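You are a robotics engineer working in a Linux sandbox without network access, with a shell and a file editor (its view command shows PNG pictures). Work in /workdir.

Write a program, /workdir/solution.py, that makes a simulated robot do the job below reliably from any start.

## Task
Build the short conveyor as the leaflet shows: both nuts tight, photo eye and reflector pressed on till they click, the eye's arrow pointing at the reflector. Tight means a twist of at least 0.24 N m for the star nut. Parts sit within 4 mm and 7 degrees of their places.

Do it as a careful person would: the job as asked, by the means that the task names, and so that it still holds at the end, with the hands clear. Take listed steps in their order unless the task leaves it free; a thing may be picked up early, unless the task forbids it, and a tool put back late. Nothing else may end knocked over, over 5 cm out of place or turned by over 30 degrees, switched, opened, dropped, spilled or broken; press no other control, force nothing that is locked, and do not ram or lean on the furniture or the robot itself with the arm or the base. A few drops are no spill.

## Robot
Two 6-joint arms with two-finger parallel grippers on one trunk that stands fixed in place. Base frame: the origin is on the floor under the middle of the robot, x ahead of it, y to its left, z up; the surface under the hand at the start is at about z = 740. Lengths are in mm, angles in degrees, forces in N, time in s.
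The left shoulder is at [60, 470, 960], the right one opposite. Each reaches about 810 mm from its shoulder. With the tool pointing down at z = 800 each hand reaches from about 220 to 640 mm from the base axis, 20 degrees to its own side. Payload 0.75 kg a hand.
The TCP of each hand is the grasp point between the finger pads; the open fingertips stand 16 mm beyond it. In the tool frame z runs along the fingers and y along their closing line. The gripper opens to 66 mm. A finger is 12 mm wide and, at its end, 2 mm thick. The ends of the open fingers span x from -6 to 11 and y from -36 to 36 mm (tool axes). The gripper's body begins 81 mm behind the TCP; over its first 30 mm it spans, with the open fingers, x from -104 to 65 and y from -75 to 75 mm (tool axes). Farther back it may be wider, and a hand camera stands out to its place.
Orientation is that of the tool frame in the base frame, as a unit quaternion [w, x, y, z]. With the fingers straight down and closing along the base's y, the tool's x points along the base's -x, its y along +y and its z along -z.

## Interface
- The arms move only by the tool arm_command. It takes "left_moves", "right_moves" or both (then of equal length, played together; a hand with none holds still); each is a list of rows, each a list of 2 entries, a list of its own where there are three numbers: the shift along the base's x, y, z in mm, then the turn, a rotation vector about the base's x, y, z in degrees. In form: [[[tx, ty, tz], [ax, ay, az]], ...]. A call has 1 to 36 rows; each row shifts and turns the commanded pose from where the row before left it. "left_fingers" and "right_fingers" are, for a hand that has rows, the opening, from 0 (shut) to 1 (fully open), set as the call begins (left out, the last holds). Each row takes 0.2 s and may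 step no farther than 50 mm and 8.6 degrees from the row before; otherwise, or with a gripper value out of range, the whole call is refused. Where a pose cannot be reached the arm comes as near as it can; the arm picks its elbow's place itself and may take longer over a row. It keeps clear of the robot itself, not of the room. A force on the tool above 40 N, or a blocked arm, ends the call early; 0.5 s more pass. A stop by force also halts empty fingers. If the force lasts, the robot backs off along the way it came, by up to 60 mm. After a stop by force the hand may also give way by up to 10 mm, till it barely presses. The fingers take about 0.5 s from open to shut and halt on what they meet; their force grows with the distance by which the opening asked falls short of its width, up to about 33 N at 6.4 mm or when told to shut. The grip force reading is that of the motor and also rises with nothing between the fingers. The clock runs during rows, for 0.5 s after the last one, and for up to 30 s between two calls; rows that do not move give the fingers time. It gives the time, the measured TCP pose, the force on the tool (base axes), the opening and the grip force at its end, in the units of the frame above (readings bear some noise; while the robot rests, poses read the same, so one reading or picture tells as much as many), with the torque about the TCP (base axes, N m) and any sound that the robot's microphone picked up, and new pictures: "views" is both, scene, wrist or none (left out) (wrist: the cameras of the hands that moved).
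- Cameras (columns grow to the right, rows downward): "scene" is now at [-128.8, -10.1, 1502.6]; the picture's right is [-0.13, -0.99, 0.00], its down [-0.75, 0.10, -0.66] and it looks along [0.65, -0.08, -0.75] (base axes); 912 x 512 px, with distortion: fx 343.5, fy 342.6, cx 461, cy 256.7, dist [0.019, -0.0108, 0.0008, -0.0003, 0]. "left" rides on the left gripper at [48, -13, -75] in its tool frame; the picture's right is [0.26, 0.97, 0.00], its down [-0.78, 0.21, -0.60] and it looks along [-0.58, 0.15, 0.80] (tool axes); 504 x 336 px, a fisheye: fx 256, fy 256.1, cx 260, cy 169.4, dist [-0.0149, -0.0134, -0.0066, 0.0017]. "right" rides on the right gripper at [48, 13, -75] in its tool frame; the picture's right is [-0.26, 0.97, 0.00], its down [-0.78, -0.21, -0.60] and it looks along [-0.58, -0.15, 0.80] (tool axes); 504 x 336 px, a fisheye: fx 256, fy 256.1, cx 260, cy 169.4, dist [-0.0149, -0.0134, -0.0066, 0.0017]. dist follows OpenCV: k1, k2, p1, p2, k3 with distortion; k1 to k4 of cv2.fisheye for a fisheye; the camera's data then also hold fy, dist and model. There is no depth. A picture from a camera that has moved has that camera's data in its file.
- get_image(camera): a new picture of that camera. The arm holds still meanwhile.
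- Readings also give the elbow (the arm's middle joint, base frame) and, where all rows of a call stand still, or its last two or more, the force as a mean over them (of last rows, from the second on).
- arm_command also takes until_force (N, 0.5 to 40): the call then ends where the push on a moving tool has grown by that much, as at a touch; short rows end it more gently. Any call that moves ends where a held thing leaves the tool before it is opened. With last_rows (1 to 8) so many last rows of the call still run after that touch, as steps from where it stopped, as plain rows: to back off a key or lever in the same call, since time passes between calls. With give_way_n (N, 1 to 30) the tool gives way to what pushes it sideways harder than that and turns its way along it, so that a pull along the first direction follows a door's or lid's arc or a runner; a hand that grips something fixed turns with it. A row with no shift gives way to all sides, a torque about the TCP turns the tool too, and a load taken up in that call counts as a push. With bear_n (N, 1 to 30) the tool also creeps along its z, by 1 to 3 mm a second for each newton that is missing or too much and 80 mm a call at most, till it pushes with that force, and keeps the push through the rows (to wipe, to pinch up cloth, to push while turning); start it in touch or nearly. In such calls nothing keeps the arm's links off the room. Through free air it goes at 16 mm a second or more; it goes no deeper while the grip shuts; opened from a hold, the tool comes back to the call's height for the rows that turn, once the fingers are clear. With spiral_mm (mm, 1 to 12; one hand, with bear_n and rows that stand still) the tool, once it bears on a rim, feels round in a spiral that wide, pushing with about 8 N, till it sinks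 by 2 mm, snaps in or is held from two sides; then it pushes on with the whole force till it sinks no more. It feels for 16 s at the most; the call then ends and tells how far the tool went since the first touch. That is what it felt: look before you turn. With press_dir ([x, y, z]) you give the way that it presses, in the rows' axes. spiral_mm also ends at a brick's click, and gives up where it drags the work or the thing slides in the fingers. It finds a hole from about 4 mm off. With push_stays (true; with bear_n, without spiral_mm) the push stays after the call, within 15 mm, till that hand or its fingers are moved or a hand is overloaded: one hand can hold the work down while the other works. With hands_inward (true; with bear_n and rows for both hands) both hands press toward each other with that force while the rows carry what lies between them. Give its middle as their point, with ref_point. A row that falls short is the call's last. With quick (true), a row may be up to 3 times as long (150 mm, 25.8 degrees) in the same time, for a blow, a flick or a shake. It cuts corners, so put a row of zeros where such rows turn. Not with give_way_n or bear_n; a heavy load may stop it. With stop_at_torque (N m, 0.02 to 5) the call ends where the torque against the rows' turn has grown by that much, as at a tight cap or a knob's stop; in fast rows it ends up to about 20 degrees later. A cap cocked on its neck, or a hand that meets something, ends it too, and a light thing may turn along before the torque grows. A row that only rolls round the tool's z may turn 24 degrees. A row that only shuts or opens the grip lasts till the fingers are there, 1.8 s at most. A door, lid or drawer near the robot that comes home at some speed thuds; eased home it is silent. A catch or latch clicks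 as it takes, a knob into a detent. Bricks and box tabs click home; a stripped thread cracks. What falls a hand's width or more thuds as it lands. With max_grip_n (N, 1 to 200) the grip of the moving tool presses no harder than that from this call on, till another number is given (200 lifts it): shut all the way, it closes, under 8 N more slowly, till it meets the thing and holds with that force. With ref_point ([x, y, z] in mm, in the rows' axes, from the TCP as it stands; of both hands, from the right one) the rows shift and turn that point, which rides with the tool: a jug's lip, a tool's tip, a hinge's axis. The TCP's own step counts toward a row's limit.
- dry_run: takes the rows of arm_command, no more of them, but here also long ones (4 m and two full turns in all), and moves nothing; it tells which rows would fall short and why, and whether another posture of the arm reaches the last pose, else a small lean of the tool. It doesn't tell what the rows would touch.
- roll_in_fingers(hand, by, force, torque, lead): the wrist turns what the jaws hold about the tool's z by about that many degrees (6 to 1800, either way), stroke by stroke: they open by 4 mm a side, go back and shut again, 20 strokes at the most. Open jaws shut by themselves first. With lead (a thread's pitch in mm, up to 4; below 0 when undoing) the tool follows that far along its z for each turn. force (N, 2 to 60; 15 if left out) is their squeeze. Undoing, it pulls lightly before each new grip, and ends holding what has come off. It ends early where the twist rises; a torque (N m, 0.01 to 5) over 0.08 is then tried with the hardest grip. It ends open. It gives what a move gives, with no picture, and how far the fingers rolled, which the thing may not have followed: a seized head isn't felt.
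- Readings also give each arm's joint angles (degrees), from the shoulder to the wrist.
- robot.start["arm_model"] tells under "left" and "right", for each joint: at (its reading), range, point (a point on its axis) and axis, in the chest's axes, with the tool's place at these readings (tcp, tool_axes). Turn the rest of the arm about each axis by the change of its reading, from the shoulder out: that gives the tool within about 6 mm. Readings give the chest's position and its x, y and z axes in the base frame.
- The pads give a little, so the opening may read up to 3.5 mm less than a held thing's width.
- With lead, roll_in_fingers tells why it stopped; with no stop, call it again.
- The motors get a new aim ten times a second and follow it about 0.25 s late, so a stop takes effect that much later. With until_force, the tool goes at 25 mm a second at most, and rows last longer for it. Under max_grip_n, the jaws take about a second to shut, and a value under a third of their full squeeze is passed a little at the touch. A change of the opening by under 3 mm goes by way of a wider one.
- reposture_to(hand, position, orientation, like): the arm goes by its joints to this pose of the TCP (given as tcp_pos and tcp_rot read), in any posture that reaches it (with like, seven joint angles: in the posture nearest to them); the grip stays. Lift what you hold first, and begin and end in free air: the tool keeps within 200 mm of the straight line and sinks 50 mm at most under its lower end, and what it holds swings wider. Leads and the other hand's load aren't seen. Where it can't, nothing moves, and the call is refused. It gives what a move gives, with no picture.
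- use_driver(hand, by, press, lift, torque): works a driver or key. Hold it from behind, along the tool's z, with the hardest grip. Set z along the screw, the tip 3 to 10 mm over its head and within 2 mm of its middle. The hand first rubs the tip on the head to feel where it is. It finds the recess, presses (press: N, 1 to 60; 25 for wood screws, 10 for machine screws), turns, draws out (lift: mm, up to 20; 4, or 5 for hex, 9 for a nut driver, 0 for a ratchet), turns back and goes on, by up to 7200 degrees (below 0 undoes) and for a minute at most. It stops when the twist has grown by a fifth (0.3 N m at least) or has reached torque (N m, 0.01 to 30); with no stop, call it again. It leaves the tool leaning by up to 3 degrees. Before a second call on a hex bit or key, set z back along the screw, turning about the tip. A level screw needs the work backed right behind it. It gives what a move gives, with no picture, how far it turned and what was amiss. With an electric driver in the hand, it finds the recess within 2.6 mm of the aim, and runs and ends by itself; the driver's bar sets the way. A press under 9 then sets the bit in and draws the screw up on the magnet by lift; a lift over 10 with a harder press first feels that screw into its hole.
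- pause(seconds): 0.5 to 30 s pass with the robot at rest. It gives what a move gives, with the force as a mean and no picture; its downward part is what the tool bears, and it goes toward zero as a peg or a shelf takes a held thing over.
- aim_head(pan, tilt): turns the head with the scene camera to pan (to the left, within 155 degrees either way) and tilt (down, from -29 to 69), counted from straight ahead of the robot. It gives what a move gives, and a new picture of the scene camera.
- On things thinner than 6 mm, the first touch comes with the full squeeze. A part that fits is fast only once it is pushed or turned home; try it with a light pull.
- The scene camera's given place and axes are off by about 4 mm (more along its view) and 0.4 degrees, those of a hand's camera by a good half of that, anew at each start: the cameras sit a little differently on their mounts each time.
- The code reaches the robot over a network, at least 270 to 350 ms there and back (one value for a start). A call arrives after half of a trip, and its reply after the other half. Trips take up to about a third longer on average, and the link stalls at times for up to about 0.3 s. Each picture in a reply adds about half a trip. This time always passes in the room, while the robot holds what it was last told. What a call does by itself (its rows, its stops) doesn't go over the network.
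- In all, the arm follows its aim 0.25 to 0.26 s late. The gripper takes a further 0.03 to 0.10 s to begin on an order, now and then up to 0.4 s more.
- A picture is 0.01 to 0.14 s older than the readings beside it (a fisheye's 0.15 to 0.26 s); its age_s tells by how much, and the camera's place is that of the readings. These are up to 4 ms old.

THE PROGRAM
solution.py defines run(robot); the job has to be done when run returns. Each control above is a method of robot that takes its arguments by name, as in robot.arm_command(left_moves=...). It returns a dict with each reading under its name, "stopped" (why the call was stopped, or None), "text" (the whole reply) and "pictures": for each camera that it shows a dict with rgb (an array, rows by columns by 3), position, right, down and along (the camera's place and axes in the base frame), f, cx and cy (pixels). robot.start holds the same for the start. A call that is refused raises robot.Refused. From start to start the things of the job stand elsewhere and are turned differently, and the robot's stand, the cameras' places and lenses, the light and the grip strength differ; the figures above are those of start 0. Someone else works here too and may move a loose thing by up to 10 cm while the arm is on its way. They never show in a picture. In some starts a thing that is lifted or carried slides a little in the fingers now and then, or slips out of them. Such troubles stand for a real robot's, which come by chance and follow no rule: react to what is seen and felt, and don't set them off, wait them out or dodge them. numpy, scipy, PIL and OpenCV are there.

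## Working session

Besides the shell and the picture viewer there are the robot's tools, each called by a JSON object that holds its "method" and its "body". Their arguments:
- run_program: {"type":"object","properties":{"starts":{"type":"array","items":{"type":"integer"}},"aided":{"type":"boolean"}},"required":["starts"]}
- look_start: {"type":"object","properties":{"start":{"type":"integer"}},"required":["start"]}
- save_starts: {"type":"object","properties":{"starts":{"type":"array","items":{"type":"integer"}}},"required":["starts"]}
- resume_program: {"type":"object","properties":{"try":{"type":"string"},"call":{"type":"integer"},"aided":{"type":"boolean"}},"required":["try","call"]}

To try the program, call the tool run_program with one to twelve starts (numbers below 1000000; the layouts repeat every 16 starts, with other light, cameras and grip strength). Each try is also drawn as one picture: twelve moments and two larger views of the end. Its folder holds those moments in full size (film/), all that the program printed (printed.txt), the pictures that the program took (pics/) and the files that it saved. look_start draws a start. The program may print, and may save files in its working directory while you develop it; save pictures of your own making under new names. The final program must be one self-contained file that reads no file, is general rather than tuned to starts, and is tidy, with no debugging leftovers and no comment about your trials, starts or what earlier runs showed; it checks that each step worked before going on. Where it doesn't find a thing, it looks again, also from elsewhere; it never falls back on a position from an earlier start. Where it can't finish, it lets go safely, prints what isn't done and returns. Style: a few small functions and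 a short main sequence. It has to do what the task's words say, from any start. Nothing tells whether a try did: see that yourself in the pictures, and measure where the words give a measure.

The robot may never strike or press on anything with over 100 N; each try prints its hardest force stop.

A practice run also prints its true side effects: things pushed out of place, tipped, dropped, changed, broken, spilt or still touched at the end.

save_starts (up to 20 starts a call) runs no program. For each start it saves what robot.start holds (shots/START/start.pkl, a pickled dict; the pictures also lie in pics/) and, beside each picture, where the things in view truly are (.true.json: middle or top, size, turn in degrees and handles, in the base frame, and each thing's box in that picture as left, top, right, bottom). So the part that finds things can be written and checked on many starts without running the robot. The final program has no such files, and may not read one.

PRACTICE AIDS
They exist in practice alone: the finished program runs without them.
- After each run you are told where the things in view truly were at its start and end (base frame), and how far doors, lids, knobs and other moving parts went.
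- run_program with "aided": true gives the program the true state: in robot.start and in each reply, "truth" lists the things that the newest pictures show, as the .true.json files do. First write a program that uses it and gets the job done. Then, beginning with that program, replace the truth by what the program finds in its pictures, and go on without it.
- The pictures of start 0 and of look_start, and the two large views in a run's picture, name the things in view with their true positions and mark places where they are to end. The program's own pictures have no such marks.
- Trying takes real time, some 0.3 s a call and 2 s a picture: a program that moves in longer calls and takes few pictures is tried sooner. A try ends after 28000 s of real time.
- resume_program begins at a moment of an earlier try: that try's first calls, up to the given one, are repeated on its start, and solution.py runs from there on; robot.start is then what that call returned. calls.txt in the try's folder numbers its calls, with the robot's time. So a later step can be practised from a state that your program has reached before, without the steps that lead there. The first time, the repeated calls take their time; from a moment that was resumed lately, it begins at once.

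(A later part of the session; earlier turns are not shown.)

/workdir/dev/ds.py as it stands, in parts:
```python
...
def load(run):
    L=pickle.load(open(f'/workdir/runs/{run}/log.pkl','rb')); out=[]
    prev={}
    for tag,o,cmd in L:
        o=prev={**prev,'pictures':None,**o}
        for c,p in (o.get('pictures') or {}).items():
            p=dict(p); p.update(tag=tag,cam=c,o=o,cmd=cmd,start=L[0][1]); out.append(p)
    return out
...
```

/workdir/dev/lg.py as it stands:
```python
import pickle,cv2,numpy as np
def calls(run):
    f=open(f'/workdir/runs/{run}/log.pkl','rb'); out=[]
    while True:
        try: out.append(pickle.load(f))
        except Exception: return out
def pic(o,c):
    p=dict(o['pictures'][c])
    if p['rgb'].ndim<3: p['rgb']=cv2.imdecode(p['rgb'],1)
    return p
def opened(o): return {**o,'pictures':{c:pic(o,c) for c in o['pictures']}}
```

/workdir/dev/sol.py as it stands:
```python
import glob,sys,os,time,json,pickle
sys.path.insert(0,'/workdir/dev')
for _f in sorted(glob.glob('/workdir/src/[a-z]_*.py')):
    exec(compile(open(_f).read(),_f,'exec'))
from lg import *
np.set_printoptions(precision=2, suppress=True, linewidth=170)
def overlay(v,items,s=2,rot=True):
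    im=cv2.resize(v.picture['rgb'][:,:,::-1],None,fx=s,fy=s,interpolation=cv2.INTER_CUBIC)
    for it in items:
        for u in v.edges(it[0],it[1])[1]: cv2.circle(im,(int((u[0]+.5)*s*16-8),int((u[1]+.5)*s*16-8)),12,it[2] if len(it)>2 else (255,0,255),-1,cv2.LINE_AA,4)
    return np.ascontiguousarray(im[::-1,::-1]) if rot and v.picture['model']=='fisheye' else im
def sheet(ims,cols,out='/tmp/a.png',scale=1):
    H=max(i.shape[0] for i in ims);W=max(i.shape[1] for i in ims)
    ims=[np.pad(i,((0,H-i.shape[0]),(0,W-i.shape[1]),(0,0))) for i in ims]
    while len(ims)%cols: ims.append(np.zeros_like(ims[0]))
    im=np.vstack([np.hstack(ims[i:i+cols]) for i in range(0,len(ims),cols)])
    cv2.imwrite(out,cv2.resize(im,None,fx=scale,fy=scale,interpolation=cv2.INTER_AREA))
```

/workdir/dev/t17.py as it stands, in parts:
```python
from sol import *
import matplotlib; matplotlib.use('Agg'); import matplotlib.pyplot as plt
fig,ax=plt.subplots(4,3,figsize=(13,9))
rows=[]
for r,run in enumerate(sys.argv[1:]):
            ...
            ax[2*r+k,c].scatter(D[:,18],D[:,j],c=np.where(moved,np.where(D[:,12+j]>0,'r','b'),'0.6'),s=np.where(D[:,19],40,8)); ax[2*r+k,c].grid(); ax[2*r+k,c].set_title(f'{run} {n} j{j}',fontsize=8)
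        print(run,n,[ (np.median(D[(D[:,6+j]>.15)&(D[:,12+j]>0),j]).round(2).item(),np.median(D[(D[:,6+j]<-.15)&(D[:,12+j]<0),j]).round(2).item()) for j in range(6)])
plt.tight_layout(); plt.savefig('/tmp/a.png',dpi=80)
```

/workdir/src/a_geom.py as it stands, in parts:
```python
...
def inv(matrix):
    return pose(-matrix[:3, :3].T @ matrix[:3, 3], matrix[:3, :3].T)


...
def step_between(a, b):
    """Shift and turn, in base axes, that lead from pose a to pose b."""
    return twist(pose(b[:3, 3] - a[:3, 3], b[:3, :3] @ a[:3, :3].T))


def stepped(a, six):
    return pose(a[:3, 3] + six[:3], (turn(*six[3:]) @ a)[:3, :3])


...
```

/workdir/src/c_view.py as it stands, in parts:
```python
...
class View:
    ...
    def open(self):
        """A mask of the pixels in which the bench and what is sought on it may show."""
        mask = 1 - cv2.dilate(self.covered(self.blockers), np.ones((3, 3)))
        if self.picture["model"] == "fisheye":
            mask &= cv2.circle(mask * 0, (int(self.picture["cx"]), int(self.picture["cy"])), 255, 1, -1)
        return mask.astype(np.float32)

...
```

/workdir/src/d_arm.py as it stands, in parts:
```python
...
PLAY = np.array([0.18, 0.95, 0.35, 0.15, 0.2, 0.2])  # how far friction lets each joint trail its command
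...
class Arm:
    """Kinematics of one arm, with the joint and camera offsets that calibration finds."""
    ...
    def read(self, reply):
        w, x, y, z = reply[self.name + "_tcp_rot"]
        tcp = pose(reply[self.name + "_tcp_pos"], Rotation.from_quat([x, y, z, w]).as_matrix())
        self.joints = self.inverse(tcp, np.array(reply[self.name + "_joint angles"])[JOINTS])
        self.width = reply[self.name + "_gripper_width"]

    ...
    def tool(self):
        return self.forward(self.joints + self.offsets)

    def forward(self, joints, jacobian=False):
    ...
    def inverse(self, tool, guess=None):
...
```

View /tmp/a.png

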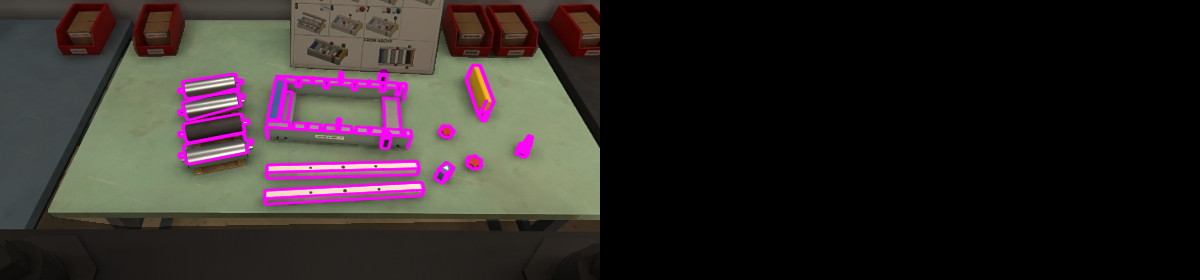

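```bash
cd /workdir && cat >> dev/sol.py <<'E'
def scatter(x,y,cols,sizes,title,W=400,H=210,yr=None):
    im=np.full((H,W,3),255,np.uint8); x0,x1=x.min(),x.max()+1e-6; y0,y1=yr or (y.min(),y.max()+1e-6)
    st=10**np.floor(np.log10((y1-y0)/2)); st*=(5 if (y1-y0)/st>15 else 1)
    for g in np.arange(np.ceil(y0/st)*st,y1,st):
        v=int(H-10-(g-y0)/(y1-y0)*(H-25)); cv2.line(im,(0,v),(W,v),(220,220,220)); cv2.putText(im,f'{g:.1f}',(0,v),0,.33,(0,0,0))
    for a,b,c,s in zip(x,y,cols,sizes): cv2.circle(im,(int(30+(a-x0)/(x1-x0)*(W-40)),int(H-10-(b-y0)/(y1-y0)*(H-25))),int(s),tuple(map(int,c)),-1)
    cv2.putText(im,f'{title} x {x0:.0f}..{x1:.0f}',(40,11),0,.38,(0,0,0)); return im
E
python3 - <<'E'
s=open('/workdir/dev/t17.py').read()
s=s.replace("import matplotlib; matplotlib.use('Agg'); import matplotlib.pyplot as plt\nfig,ax=plt.subplots(4,3,figsize=(13,9))\n","ims=[]\n")
a=s.index("            ax[2*r"); b=s.index("        print(run")
s=s[:a]+"            ims.append(scatter(D[:,18],D[:,j],[((0,0,255) if d>0 else (255,0,0)) if m else (170,170,170) for m,d in zip(moved,D[:,12+j])],2+2*D[:,19],f'{run} {n} j{j}'))\n"+s[b:]
s=s.replace("plt.tight_layout(); plt.savefig('/tmp/a.png',dpi=80)","sheet(ims,3)")
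open('/workdir/dev/t17.py','w').write(s)
E
python3 dev/t17.py 010_start0 010_start5 010_start6 010_start8
```

```text
010_start0 left [(0.33, 0.48), (1.84, -0.93), (-1.74, -2.84), (-1.54, -1.77), (-0.54, 0.73), (1.7, 1.37)]
010_start0 right [(0.6, 0.06), (0.45, -1.87), (0.6, 0.03), (-0.95, -1.09), (-0.57, -0.97), (1.33, 0.46)]
010_start5 left [(0.91, 1.22), (0.99, -1.41), (-0.58, -1.45), (-0.93, -1.14), (0.14, 0.2), (1.44, 1.67)]
010_start5 right [(-0.29, 0.01), (1.4, -0.88), (-0.29, -1.24), (-0.85, -0.9), (-0.09, -0.4), (-0.02, -0.2)]
010_start6 left [(0.16, 0.26), (0.35, -1.15), (0.26, -0.47), (-1.36, -1.4), (-0.42, 0.07), (1.05, 1.03)]
010_start6 right [(-0.19, 0.61), (1.8, -0.35), (-0.77, -3.14), (-0.89, -0.28), (0.88, -0.22), (0.22, 0.92)]
010_start8 left [(0.44, 0.64), (1.02, -0.48), (-0.92, -1.86), (-0.93, -0.77), (-0.1, -0.18), (0.46, 1.16)]
010_start8 right [(0.39, 0.32), (0.66, -0.62), (-0.71, -0.67), (-1.29, -1.51), (-0.79, -0.63), (0.96, 0.96)]
```

View /tmp/a.png

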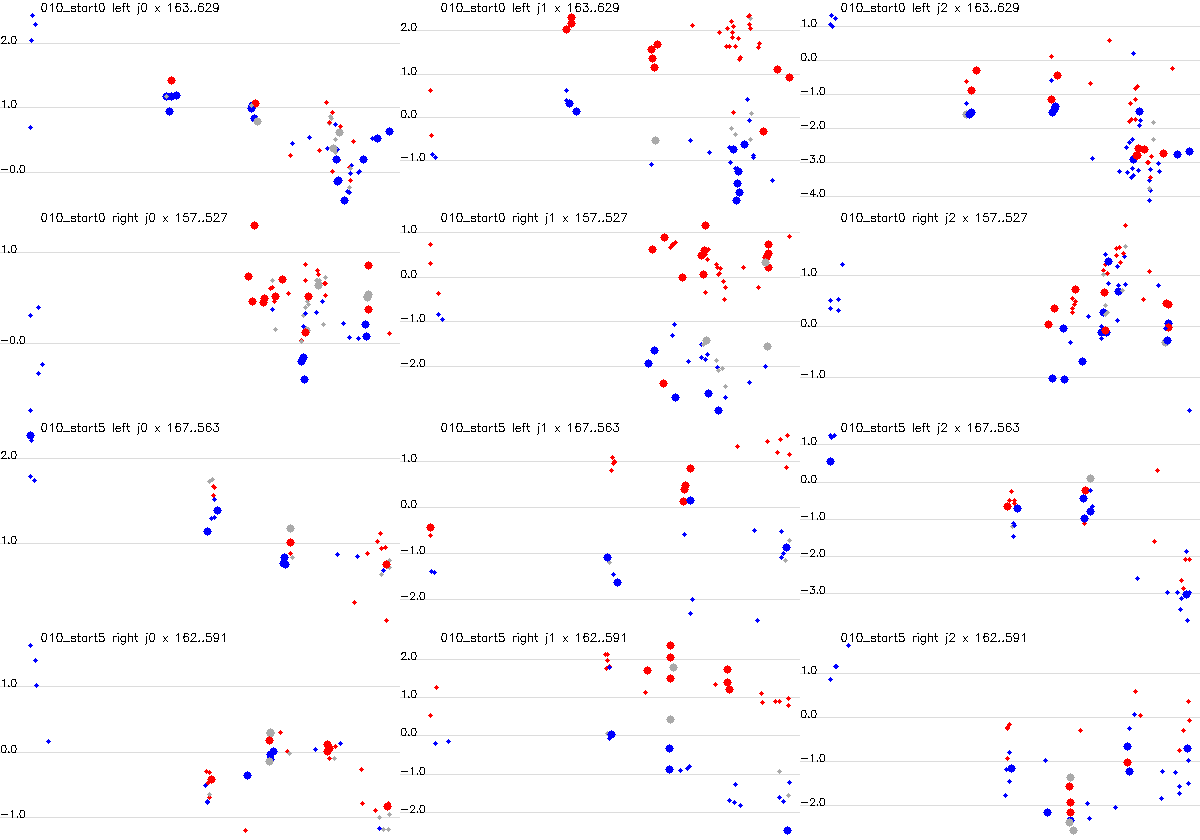

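```bash
cd /workdir && cat > dev/t18.py <<'E'
from sol import *
ims=[]; ALL=[]
for r,run in enumerate(sys.argv[1:]):
    L=calls(run); st=opened(L[0][4])
    for k,n in enumerate(('left','right')):
        a=Arm(n,st); cmd=a.tool; prev=a.joints; D=[]; C=[]
        for i,tag,name,kw,o in L[1:]:
            if name!='arm_command': continue
            if o['stopped'] or 'bear_n' in kw: break
            if n+'_moves' not in kw: continue
            P=[cmd]
            for t,w in kw[n+'_moves']: P.append(stepped(P[-1],np.r_[t,w]))
            cmd=P[-1]; a.read(o); q=a.inverse(cmd,a.joints); T,J=a.forward(a.joints,True)
            tau=np.degrees(J[:3].T@np.array(o[n+'_wrist_force']))/1000+J[3:].T@np.array(o[n+'_moment'])
            mv=[p for p0,p in zip(P,P[1:]) if np.abs(step_between(p0,p)).max()>1e-6]
            last=q-a.inverse(([P[0]]+mv)[-2],q) if mv else np.zeros(6)
            D.append(np.r_[q-a.joints,a.joints-prev,last,np.linalg.norm((a.tool[:3,3]-a.shoulder)[:2]),a.width<60 and o[n+'_grip_force']>10,i,tau]); prev=a.joints
        D=np.array(D); ALL.append(D); d=np.diff(D,axis=0); small=np.abs(D[1:,6:12]).max(1)<6
        out=[]
        for j in range(6):
            x,y=d[small,21+j],d[small,j]; k_=x@y/(x@x); out.append(f'{k_:.2f}({np.std(y-k_*x):.2f}/{np.std(y):.2f})')
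        print(run,n,*out)
        if r<2:
          for j in (0,1,2):
            moved=np.abs(D[:,6+j])>.1; m=np.abs(D[:,6:12]).max(1)>.1
            ims.append(scatter(D[m,18],-D[m,21+j],[((0,0,255) if d>0 else (255,0,0)) if m else (170,170,170) for m,d in zip(moved[m],D[m,12+j])],2+2*D[m,19],f'{run} {n} j{j}'))
sheet(ims,3); pickle.dump(ALL,open('/tmp/joints.pkl','wb'))
E
python3 dev/t18.py 010_start0 010_start5 010_start6 010_start8
```

```text
010_start0 left 0.03(0.16/0.16) -0.29(1.00/1.20) -0.10(0.38/0.53) 0.15(0.29/0.29) 0.01(0.28/0.28) -1.72(0.38/0.40)
010_start0 right -0.14(0.14/0.16) -0.28(0.57/0.96) -0.08(0.25/0.36) 0.12(0.18/0.18) -0.02(0.25/0.25) -1.91(0.26/0.29)
010_start5 left -0.11(0.13/0.14) -0.27(0.81/0.96) -0.10(0.29/0.42) -0.26(0.17/0.17) 0.01(0.32/0.32) -0.81(0.24/0.24)
010_start5 right -0.06(0.12/0.13) -0.32(0.85/1.07) -0.11(0.31/0.44) 0.34(0.16/0.17) 0.04(0.35/0.36) -1.05(0.27/0.27)
010_start6 left -0.05(0.08/0.09) -0.24(0.71/0.99) -0.06(0.23/0.33) -0.33(0.14/0.16) -0.04(0.23/0.25) -0.15(0.19/0.19)
010_start6 right 0.10(0.09/0.16) -0.10(0.81/0.83) -0.15(0.37/0.65) 0.37(0.31/0.34) 0.03(0.29/0.30) -3.85(0.38/0.44)
010_start8 left -0.20(0.09/0.12) -0.21(0.46/0.66) -0.05(0.22/0.25) 0.25(0.07/0.09) 0.01(0.19/0.19) -1.02(0.12/0.12)
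010_start8 right -0.10(0.10/0.11) -0.17(0.82/0.92) -0.06(0.27/0.36) 0.05(0.16/0.16) -0.06(0.27/0.31) -1.44(0.18/0.19)
```

View /tmp/a.png

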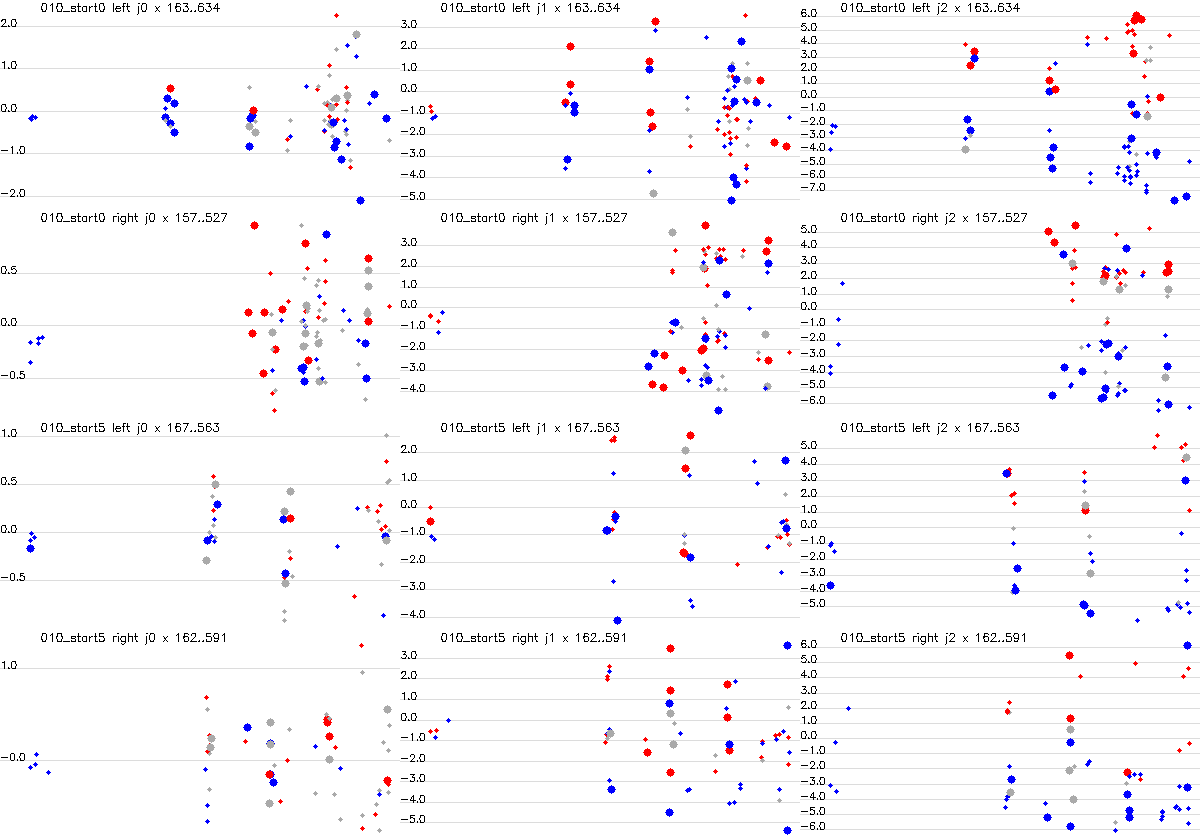

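```bash
cd /workdir && cat > dev/t19.py <<'E'
from sol import *
data=[]
for run in sys.argv[1:]:
    L=calls(run); st=opened(L[0][4])
    for n in ('left','right'):
        a=Arm(n,st); cmd=a.tool; q=a.joints; Q=[]; JI=[]; ends=[]; obs=[]; load=[]; RR=[]; ids=[]
        for i,tag,name,kw,o in L[1:]:
            if name!='arm_command': continue
            if o['stopped'] or 'bear_n' in kw or tag in('drag','lower'): break
            if n+'_moves' not in kw: continue
            for t,w in kw[n+'_moves']:
                cmd=stepped(cmd,np.r_[t,w]); q=a.inverse(cmd,q); Q.append(q); J=a.forward(q,True)[1]; Ji=np.linalg.inv(J)
                JI.append(np.c_[Ji[:,:3],Ji[:,3:]@cmd[:3,:3]]); RR.append(J[2]*57.3/500); load.append(a.width<60 and o[n+'_grip_force']>10 and a.width>5)
            a.read(o); ends.append(len(Q)-1); obs.append(a.joints); ids.append(i)
        data.append(dict(name=run+n,Q=np.array(Q),JI=np.array(JI),ends=np.array(ends),obs=np.array(obs),load=np.array(load),RR=np.array(RR),ids=ids))
pickle.dump(data,open('/tmp/jd.pkl','wb'))
d=data[0]
for k in range(12,42): print(d['ids'][k],d['Q'][d['ends'][k]][[1,2,4]],d['obs'][k][[1,2,4]],(d['Q'][d['ends'][k]]-d['obs'][k]))
E
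python3 dev/t19.py 010_start0 010_start5 010_start6 010_start8
```

```text
49 [43.48 66.87 62.19] [41.85 69.45 61.94] [ 1.08  1.63 -2.58 -1.62  0.25  1.76]
50 [43.48 66.87 62.19] [41.96 69.27 62.01] [ 1.07  1.52 -2.39 -1.62  0.18  1.74]
51 [48.98 66.03 57.16] [47.13 68.35 57.83] [ 0.92  1.85 -2.33 -1.88 -0.67  2.1 ]
52 [48.98 66.03 57.16] [47.17 68.35 57.68] [ 0.9   1.81 -2.32 -1.84 -0.53  2.07]
53 [50.82 66.18 54.77] [49.18 67.92 55.43] [ 0.73  1.64 -1.74 -1.84 -0.66  1.78]
54 [48.87 66.9  54.6 ] [49.26 68.06 55.29] [ 0.51 -0.39 -1.16 -1.74 -0.69  1.45]
55 [47.43 67.36 54.97] [48.62 68.2  55.61] [ 0.31 -1.19 -0.84 -1.83 -0.64  1.37]
56 [46.65 67.63 54.57] [47.83 68.4  55.36] [ 0.35 -1.18 -0.78 -1.55 -0.79  1.41]
57 [51.7  65.9  52.52] [50.31 67.66 53.05] [ 0.71  1.39 -1.76 -1.79 -0.54  1.82]
58 [52.5  65.42 52.94] [51.15 67.33 53.06] [ 0.63  1.34 -1.92 -1.83 -0.13  1.94]
59 [52.5  65.42 52.94] [51.23 67.24 53.08] [ 0.63  1.27 -1.83 -1.83 -0.14  1.94]
60 [42.39 61.05 65.54] [44.12 62.56 66.13] [ 0.61 -1.73 -1.51 -1.81 -0.59  1.49]
61 [19.02 99.7  49.23] [ 17.87 101.14  48.76] [ 0.83  1.15 -1.44 -2.08  0.47  2.96]
62 [ 30.49 102.22  38.58] [ 28.92 103.37  38.75] [ 0.99  1.57 -1.15 -1.81 -0.16  2.9 ]
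63 [ 30.49 102.22  38.58] [ 29.1  103.25  38.79] [ 1.03  1.39 -1.03 -2.   -0.21  3.07]
64 [ 34.58 100.44  37.  ] [ 33.21 101.98  37.35] [ 1.03  1.36 -1.54 -2.05 -0.35  2.71]
65 [ 32.72 100.09  36.84] [ 33.26 101.45  37.26] [ 1.06 -0.54 -1.37 -2.45 -0.42  2.8 ]
66 [ 35.9  100.86  35.22] [ 34.2  101.33  35.87] [ 0.79  1.69 -0.46 -2.69 -0.65  2.93]
67 [ 35.9  100.86  35.22] [ 34.4  101.54  35.34] [ 0.81  1.5  -0.67 -2.68 -0.12  2.94]
68 [ 27.55 102.5   40.44] [ 28.65 102.39  40.92] [ 1.01 -1.09  0.11 -2.59 -0.48  3.17]
69 [ 25.22 101.16  43.68] [ 26.31 101.77  44.1 ] [ 1.04 -1.09 -0.61 -1.91 -0.43  2.18]
70 [-38.06 124.66  92.66] [-37.2  123.66  93.3 ] [ 2.44 -0.86  1.   -1.41 -0.64  2.44]
94 [40.9  71.19 59.75] [38.94 74.48 58.47] [ 0.33  1.96 -3.29 -1.05  1.28  0.68]
95 [40.9  71.19 59.75] [39.2  74.09 58.53] [ 0.35  1.7  -2.9  -1.18  1.21  0.86]
96 [46.35 70.42 54.27] [44.28 73.72 53.17] [ 0.37  2.07 -3.29 -1.46  1.09  1.36]
97 [46.35 70.42 54.27] [44.47 73.52 53.18] [ 0.43  1.88 -3.1  -1.47  1.09  1.42]
98 [48.39 69.71 52.96] [46.75 72.14 52.72] [ 0.75  1.65 -2.43 -1.8   0.24  1.7 ]
99 [46.49 70.8  51.97] [46.74 72.54 51.45] [ 0.83 -0.25 -1.74 -1.96  0.52  1.89]
100 [45.41 71.43 52.37] [46.46 72.71 51.64] [ 0.87 -1.04 -1.28 -1.95  0.73  2.02]
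101 [44.63 71.86 52.52] [45.32 73.65 51.4 ] [ 0.77 -0.69 -1.79 -1.72  1.12  1.8 ]
```

```bash
cd /workdir && cat > dev/t20.py <<'E'
from sol import *
data=pickle.load(open('/tmp/jd.pkl','rb'))
def sim(d,x):
    off,F,F1,b,b1,bl=x.reshape(6,6); C=d['Q']+d['JI']@off; R=np.abs(d['RR']); q=C[0].copy(); out=np.empty_like(C)
    mid=C+b+b1*R+bl*R*d['load'][:,None]; W=np.abs(F+F1*R)
    for k in range(len(C)):
        q=np.minimum(np.maximum(q,mid[k]-W[k]),mid[k]+W[k]); out[k]=q
    return out[d['ends']]-d['obs']
for d in data:
    x0=np.r_[np.zeros(6),PLAY,np.zeros(24)]; pr=np.r_[np.ones(6)*.02,np.ones(6)*.3,[3,.1,.1,3,3,3],np.ones(6)*.5,[3,.1,.1,3,3,3],[3,.1,.1,3,1,3]]
    x=least_squares(lambda x:np.r_[sim(d,x)[1:].ravel(),(x-x0)*pr],x0,loss='soft_l1',f_scale=.3,max_nfev=15).x; off,F,F1,b,b1,bl=x.reshape(6,6)
    print(d['name'],len(d['obs']),'rms',sim(d,x)[1:].std(0),'off',off.round(1),'\n   F',F,F1[1:3],'b',b,b1[1:3],'load',bl[1:3])
E
OMP_NUM_THREADS=1 python3 dev/t20.py
```

```text
010_start0left 84 rms [0.18 0.3  0.43 0.25 0.31 0.42] off [ 1.4  2.6 11.2  1.1 -1.  -0.1] 
   F [0.1  0.37 0.03 0.21 0.26 0.17] [0.81 0.94] b [ 0.12 -0.35  0.2   0.09  0.02 -0.  ] [1.63 0.46] load [0.28 0.29]
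010_start0right 83 rms [0.19 0.27 0.34 0.2  0.29 0.4 ] off [ 3.   1.7  5.8 -0.9 -0.7  0.2] 
   F [0.19 0.44 0.13 0.12 0.07 0.34] [0.8  0.38] b [ 0.14 -0.15  0.23 -0.18  0.17  0.  ] [1.33 0.15] load [ 0.31 -0.15]
010_start5left 52 rms [0.2  0.31 0.34 0.17 0.28 0.28] off [ 1.9  4.1  6.2  0.6 -1.   0.2] 
   F [-0.09  0.49  0.51  0.12  0.23  0.13] [ 0.59 -0.27] b [-0.16  0.34  0.18  0.07 -0.08  0.  ] [1.2  0.27] load [0.06 0.35]
010_start5right 61 rms [0.23 0.25 0.44 0.15 0.37 0.28] off [-4.   2.8  9.8 -1.  -0.5  0.1] 
   F [0.14 0.51 0.41 0.12 0.26 0.16] [0.61 0.13] b [-0.    0.02 -0.67 -0.03  0.05 -0.01] [1.38 1.63] load [-0.1   0.45]
010_start6left 36 rms [0.14 0.2  0.21 0.14 0.28 0.16] off [-1.7 -2.7  4.6  0.9 -0.7  0.3] 
   F [ 0.13  0.32 -0.29  0.07  0.18  0.15] [0.85 1.44] b [-0.06 -0.07 -0.26  0.14  0.08  0.  ] [1.37 0.9 ] load [0.18 0.53]
010_start6right 44 rms [0.31 0.3  0.82 0.35 0.45 0.54] off [-0.6  1.   2.3 -1.1 -0.2  0.1] 
   F [0.02 0.76 0.27 0.16 0.24 0.2 ] [0.47 1.04] b [ 0.08 -0.16  1.17 -0.14 -0.06  0.04] [-0.02  0.97] load [0.08 0.31]
010_start8left 24 rms [0.14 0.16 0.15 0.12 0.18 0.24] off [-1.5  2.6  4.8  0.7 -0.7  0.2] 
   F [0.1  0.16 0.88 0.07 0.2  0.12] [ 0.89 -0.88] b [-0.08 -0.12  0.04 -0.03  0.09  0.  ] [1.47 0.38] load [-0.   -0.64]
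010_start8right 37 rms [0.22 0.26 0.26 0.14 0.23 0.17] off [-2.6  1.1  6.9 -0.8 -0.4 -0.3] 
   F [ 0.18  0.85  1.04  0.12  0.17 -0.13] [ 0.33 -1.35] b [-0.18 -0.53  0.25  0.28 -0.05  0.  ] [1.62 0.38] load [-0.   0.1]
```

```bash
cd /workdir && cut -c1-200 runs/010_start0/dev.txt | awk '/>drag/{p=1} p' | grep -v ">travel\|>look" | cut -c1-330 | head -130
```

```text
>drag #113 t318
  . #114 z87 err [-0.8 -0.2 -0.2 -0.1  0.2 -0.2] F [ -2.   1. -10.] w 45.7 
  . #115 z115 err [ -1.   -0.1 -10.    1.8   0.1   0.3] F [-10.  15.   1.] w 49.7 
  fit 0116_0 0.80 [ 1.  -0.8 -0.   0.  -0.1  0.1]
 . #117 z76 err [ -3.2   1.  -13.3   1.1   0.9   0.1] F [-10.  13.   4.] w 49.7 
 . #118 z76 err [ -0.2   1.9 -12.7   0.8   0.8   0.3] F [ 1. -3. -3.] w 49.7 
 . #119 z76 err [ 1.3 -0.1 -7.1  0.4  0.3 -0.4] F [ 10. -12.  -6.] w 49.7 
 . #120 z76 err [ 1.1 -1.5  1.9 -0.1 -0.1 -0.1] F [ 12. -14.  -7.] w 49.7 
 . #121 z55 err [-1.1  0.   4.4 -0.3 -0.4  0.1] F [-11.  13.   5.] w 49.7 
 . #122 z55 err [ 0.4  0.4  0.2 -0.1 -0.2  0.1] F [-12.  14.   4.] w 49.7 
  . #123 z119 err [-1.2 -1.6 -6.3  0.5  1.  -0.1] F [-14.  -8.   1.] w 43.8 
  fit 0124_0 0.82 [-0.5  1.   0.6  0.   0.1 -0.2]
 . #125 z74 err [-1.3  0.6 -3.8 -0.2  0.3  0.5] F [5. 1. 4.] w 43.8 
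 . #126 z49 err [-3.3 -0.9 -5.4 -0.3  0.4  0.1] F [4. 2. 5.] w 43.8 
 . #127 z49 err [-3.1 -3.2 -5.6 -0.2  0.8 -0.4] F [-4. -1. -6.] w 43.8 
 . #128 z49 err [-1.2 -1.3 -2.9 -0.1  0.7 -0.3] F [-2. -1. -8.] w 43.8 
 . #129 z49 err [-0.7 -0.3 -1.3 -0.3  0.3  0.2] F [ 8.  4. -7.] w 43.8 
  fit 0136_0 0.79 [-1.2  2.8  0.1 -0.  -0.1  0.8]
  . #137 z310 err [ 0.8 -3.7 16.   0.8 -1.2 -0. ] F [-1. -2. -9.] w 42.2 
  . #138 z310 err [-3.6  7.3  8.2  0.1 -2.   0.2] F [-6.  5. -9.] w 42.2 
  . #139 z119 err [-1.3  0.8 -9.3  1.6  0.5 -0.2] F [-21.  23.  -2.] w 43.9 
  fit 0140_0 0.72 [ 0.9 -0.4  0.  -0.  -0.   0. ]
 . #141 z74 err [ -3.9   1.1 -14.2   1.3   0.7  -0.1] F [ 4. -5.  5.] w 43.9 
 . #142 z74 err [ -3.3   2.6 -15.8   0.9   1.1  -0.1] F [ 6. -7. -4.] w 43.9 
 . #143 z74 err [-1.3  1.1 -7.   0.2  0.5  0.2] F [ 11. -12.  -5.] w 43.9 
 . #144 z74 err [ 0.3  0.3 -1.8  0.3  0.2  0.2] F [ 5. -5. -6.] w 43.9 
 . #145 z49 err [-0.7 -0.2  8.3 -0.1 -0.6 -0.2] F [-6.  7.  5.] w 43.9 
 . #146 z49 err [-1.2  1.4 -2.5  0.3  0.1 -0.2] F [-20.  20.   2.] w 43.9 
  . #147 z119 err [-3.1 -1.  -2.7 -0.4 -0.2 -0.4] F [-10.  -9.   2.] w 43.9 
  fit 0148_0 0.80 [-1.   0.6  0.7  0.1  0.1 -0. ]
 . #149 z75 err [ 0.1  2.6  1.3  0.  -0.5  0.7] F [3. 4. 6.] w 43.9 
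 . #150 z75 err [-0.5 -0.6 -1.3  0.3  0.2  0.3] F [-2. -0.  4.] w 43.9 
 . #151 z50 err [-0.7 -1.  -1.2  0.1  0.3  0. ] F [2. 2. 4.] w 43.9 
 ~ #157 stops so far: 1, the hardest at 40 N | stopped in row 4 (left hand): the force on the tool passed its limit at 40 N (the readings are from after the stop); the commanded pose is now the measur
 ~ #158 stops so far: 1, the hardest at 40 N
 ~ #159 stops so far: 1, the hardest at 40 N
 ~ #160 stops so far: 1, the hardest at 40 N
  fit 0160_0 0.69 [ 0.3  0.3 -0.   0.  -0.   0.5]
  ~ #161 stops so far: 1, the hardest at 40 N
  . #161 z111 err [ 2.6 -2.   5.1 -0.5 -0.5  0.1] F [ 22. -21.  -2.] w 41.9 
  ~ #162 stops so far: 1, the hardest at 40 N
  . #162 z310 err [ 3.7 -8.2 20.1 -1.1 -1.4 -0.2] F [-1. -2. -9.] w 41.9 
  ~ #163 stops so far: 1, the hardest at 40 N
  ~ #164 stops so far: 1, the hardest at 40 N
  . #164 z310 err [-2.6  8.7  5.7  1.5 -1.3  0.1] F [-5.  6. -8.] w 41.7 
>fill #164 t444 seat0
 >pick #164 t444 end stop[ 565.6 -450.5  740.    78.3    0. ] seat0 
   ~ #165 stops so far: 1, the hardest at 40 N
   . #165 z141 err [-0.6 -1.1 -3.1 -0.4  0.1 -0.2] F [-20.  -1.  -2.] w 66.0 
   ~ #166 stops so far: 1, the hardest at 40 N
   fit 0166_0 0.87 [0.1 0.  0.1 0.1 0.  0. ]
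   ~ #167 stops so far: 1, the hardest at 40 N
   . #167 z91 err [-0.2 -1.8 -1.3 -0.5  0.3  0.2] F [4. 0. 5.] w 66.0 
   ~ #168 stops so far: 1, the hardest at 40 N
   fit 0168_0 0.93 [ 0.1 -0.  -0.1  0.   0.   0. ]
  ~ #169 stops so far: 1, the hardest at 40 N
  . #169 z76 err [-0.9 -1.4 -3.1 -0.   0.2 -0.3] F [ 4. -0.  5.] w 35.9 
  ~ #170 stops so far: 1, the hardest at 40 N
  . #170 z76 err [-0.9  0.3 -3.6  0.2  0.4  0.1] F [ 1. -0. -6.] w 35.9 
  ~ #171 stops so far: 1, the hardest at 40 N
  . #171 z76 err [-0.9  0.3 -3.1  0.2  0.4  0.1] F [ 8. -0. -7.] w 35.9 
  ~ #172 stops so far: 1, the hardest at 40 N
  . #172 z51 err [-1.2  0.3  3.1 -0.1 -0.7 -0.1] F [5. 0. 4.] w 35.9 
  ~ #173 stops so far: 1, the hardest at 40 N
  . #173 z51 err [-3.6  0.3 -4.1 -0.2  0.5 -0.1] F [-20.   0.   2.] w 35.9 
  ~ #174 stops so far: 1, the hardest at 40 N
  . #174 z51 err [ 1.3  0.4  0.4  0.2  0.2 -0. ] F [-8.  1. -5.] w 35.9 
  ~ #175 stops so far: 1, the hardest at 40 N
 <pick plan(0.1 right g5 [ 568.3 -451.7  791.   169.     0.1] None)
 >fit #175 t462 end stop[ 568.2 -451.6  740.    79.     0.1] plan(0.1 right g5 [ 568.3 -451.7  791.   169.     0.1] None) seat0
   ~ #176 stops so far: 1, the hardest at 40 N
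   . #176 z172 err [ 5.1 -0.2 -6.4  0.1  0.4 -0.2] F [ -1.   0. -10.] w 19.4 
   ~ #177 stops so far: 1, the hardest at 40 N
   . #177 z172 err [ 3.2 -4.5 22.4  1.9  0.9 -0.4] F [ -7. -19.  -6.] w 19.4 
   ~ #178 stops so far: 1, the hardest at 40 N
   . #178 z121 err [-0.1  0.7  3.3  0.4 -0.2  0.5] F [2. 3. 4.] w 19.4 
  >line_up #178 t472 right end stop[ 568.2 -451.6  740.    79.     0.1] [  0.   0.  51. -90.   0.] [156.2   0.   24.  180.    0. ] 30
    ~ #179 stops so far: 1, the hardest at 40 N
    fit 0179_0 0.99 [ 0.6 -0.1  0.8  0.   0.1  0.1]
    fit 0179_1 0.67 [-0.7 -0.2  0.1  0.1 -0.2 -0.5]
   ~ #180 stops so far: 1, the hardest at 40 N
   . #180 z105 err [-1.9 -1.5 -2.6 -0.5  0.1  0.4] F [-2. -6.  2.] w 19.4 
   ~ #181 stops so far: 1, the hardest at 40 N
   . #181 z105 err [-0.1  0.6 -2.1  0.2 -0.   0. ] F [-3. -6. -6.] w 19.4 
   ~ #182 stops so far: 1, the hardest at 40 N
   . #182 z105 err [ 0.1  0.7 -1.6  0.2 -0.   0. ] F [-0.  3. -7.] w 19.4 
   ~ #183 stops so far: 1, the hardest at 40 N
   . #183 z105 err [ 0.3  0.6 -1.2  0.1  0.   0. ] F [ 5. 14. -8.] w 19.4 
    ~ #184 stops so far: 1, the hardest at 40 N
    fit 0184_0 0.96 [ 0.1 -0.   0.   0.   0.   0. ]
    fit 0184_1 0.63 [ 0.1  0.5 -0.1  0.1 -0.1  0. ]
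   ~ #185 stops so far: 1, the hardest at 40 N
   . #185 z105 err [-0.5 -1.  -0.6 -0.2  0.1 -0.2] F [ 9. 20. -6.] w 19.4 
   ~ #186 stops so far: 1, the hardest at 40 N
   . #186 z105 err [-1.1 -0.4 -0.3 -0.1  0.   0.1] F [ 1. -1. -8.] w 19.4 
   ~ #187 stops so far: 1, the hardest at 40 N
   . #187 z105 err [-0.8  0.5  0.2  0.1 -0.1  0.2] F [ 2.  7. -7.] w 19.4 
   ~ #188 stops so far: 1, the hardest at 40 N
   . #188 z105 err [ 0.8 -0.2  0.5 -0.  -0.   0.1] F [-0.  4. -9.] w 19.4 
  <line_up [  0.7  -0.1  51.8 -89.9   0.1]
  >lower #188 t484 right [234.4   3.2 815.  -89.9   0.3] 30
   ~ #189 stops so far: 1, the hardest at 40 N
   . #189 z99 err [ 0.4 -1.   1.9  0.4 -0.1 -0.3] F [4. 7. 2.] w 19.4 
   ~ #190 stops so far: 1, the hardest at 40 N
   . #190 z93 err [-0.4 -1.8  0.7 -0.2 -0.2  0.2] F [ -5. -16.   1.] w 19.4 
   ~ #191 stops so far: 1, the hardest at 40 N
   . #191 z87 err [ 0.4 -1.  -0.6 -0.2  0.1 -0. ] F [ -6. -15.   1.] w 19.4 
   ~ #192 stops so far: 1, the hardest at 40 N
   . #192 z81 err [ 0.4 -0.1 -1.4  0.1  0.1  0. ] F [ 0. -0.  4.] w 19.4 
   ~ #193 stops so far: 1, the hardest at 40 N
   . #193 z75 err [ 0.6 -0.3  0.6  0.1 -0.3 -0.3] F [4. 3. 4.] w 19.4 
  <lower True
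  >let_go #193 t491 right 30
   ~ #194 stops so far: 1, the hardest at 40 N
   ~ #195 stops so far: 1, the hardest at 40 N
   . #195 z120 err [-1.8 -1.4 -5.8 -0.5  0.   0. ] F [-1. -3. -8.] w 30.5 
  ~ #196 stops so far: 1, the hardest at 40 N
>fill #196 t496 seat1
 >pick #196 t496 plain roller[530.4 259.5 768.8  -2.8   0. ] seat1 
   ~ #197 stops so far: 1, the hardest at 40 N
   . #197 z135 err [ 0.4  2.8 -0.6 -0.3  0.   0. ] F [-1. -2. -9.] w 30.5 
   ~ #198 stops so far: 1, the hardest at 40 N
   . #198 z310 err [-2.1  7.3 17.9 -1.7 -2.3 -0.1] F [ -6.   4. -10.] w 30.5 
   ~ #199 stops so far: 1, the hardest at 40 N
   . #199 z126 err [-1.4  3.8 -9.8  0.   1.5  0.1] F [-17.   7.   0.] w 65.9 
   ~ #200 stops so far: 1, the hardest at 40 N
   fit 0200_0 0.98 [0.  0.2 0.1 0.  0.  0. ]
   ~ #201 stops so far: 1, the hardest at 40 N
   . #201 z97 err [ -2.1   0.5 -10.4   0.4   1.3  -0.3] F [ 4. -1.  4.] w 65.9 
   ~ #202 stops so far: 1, the hardest at 40 N
```

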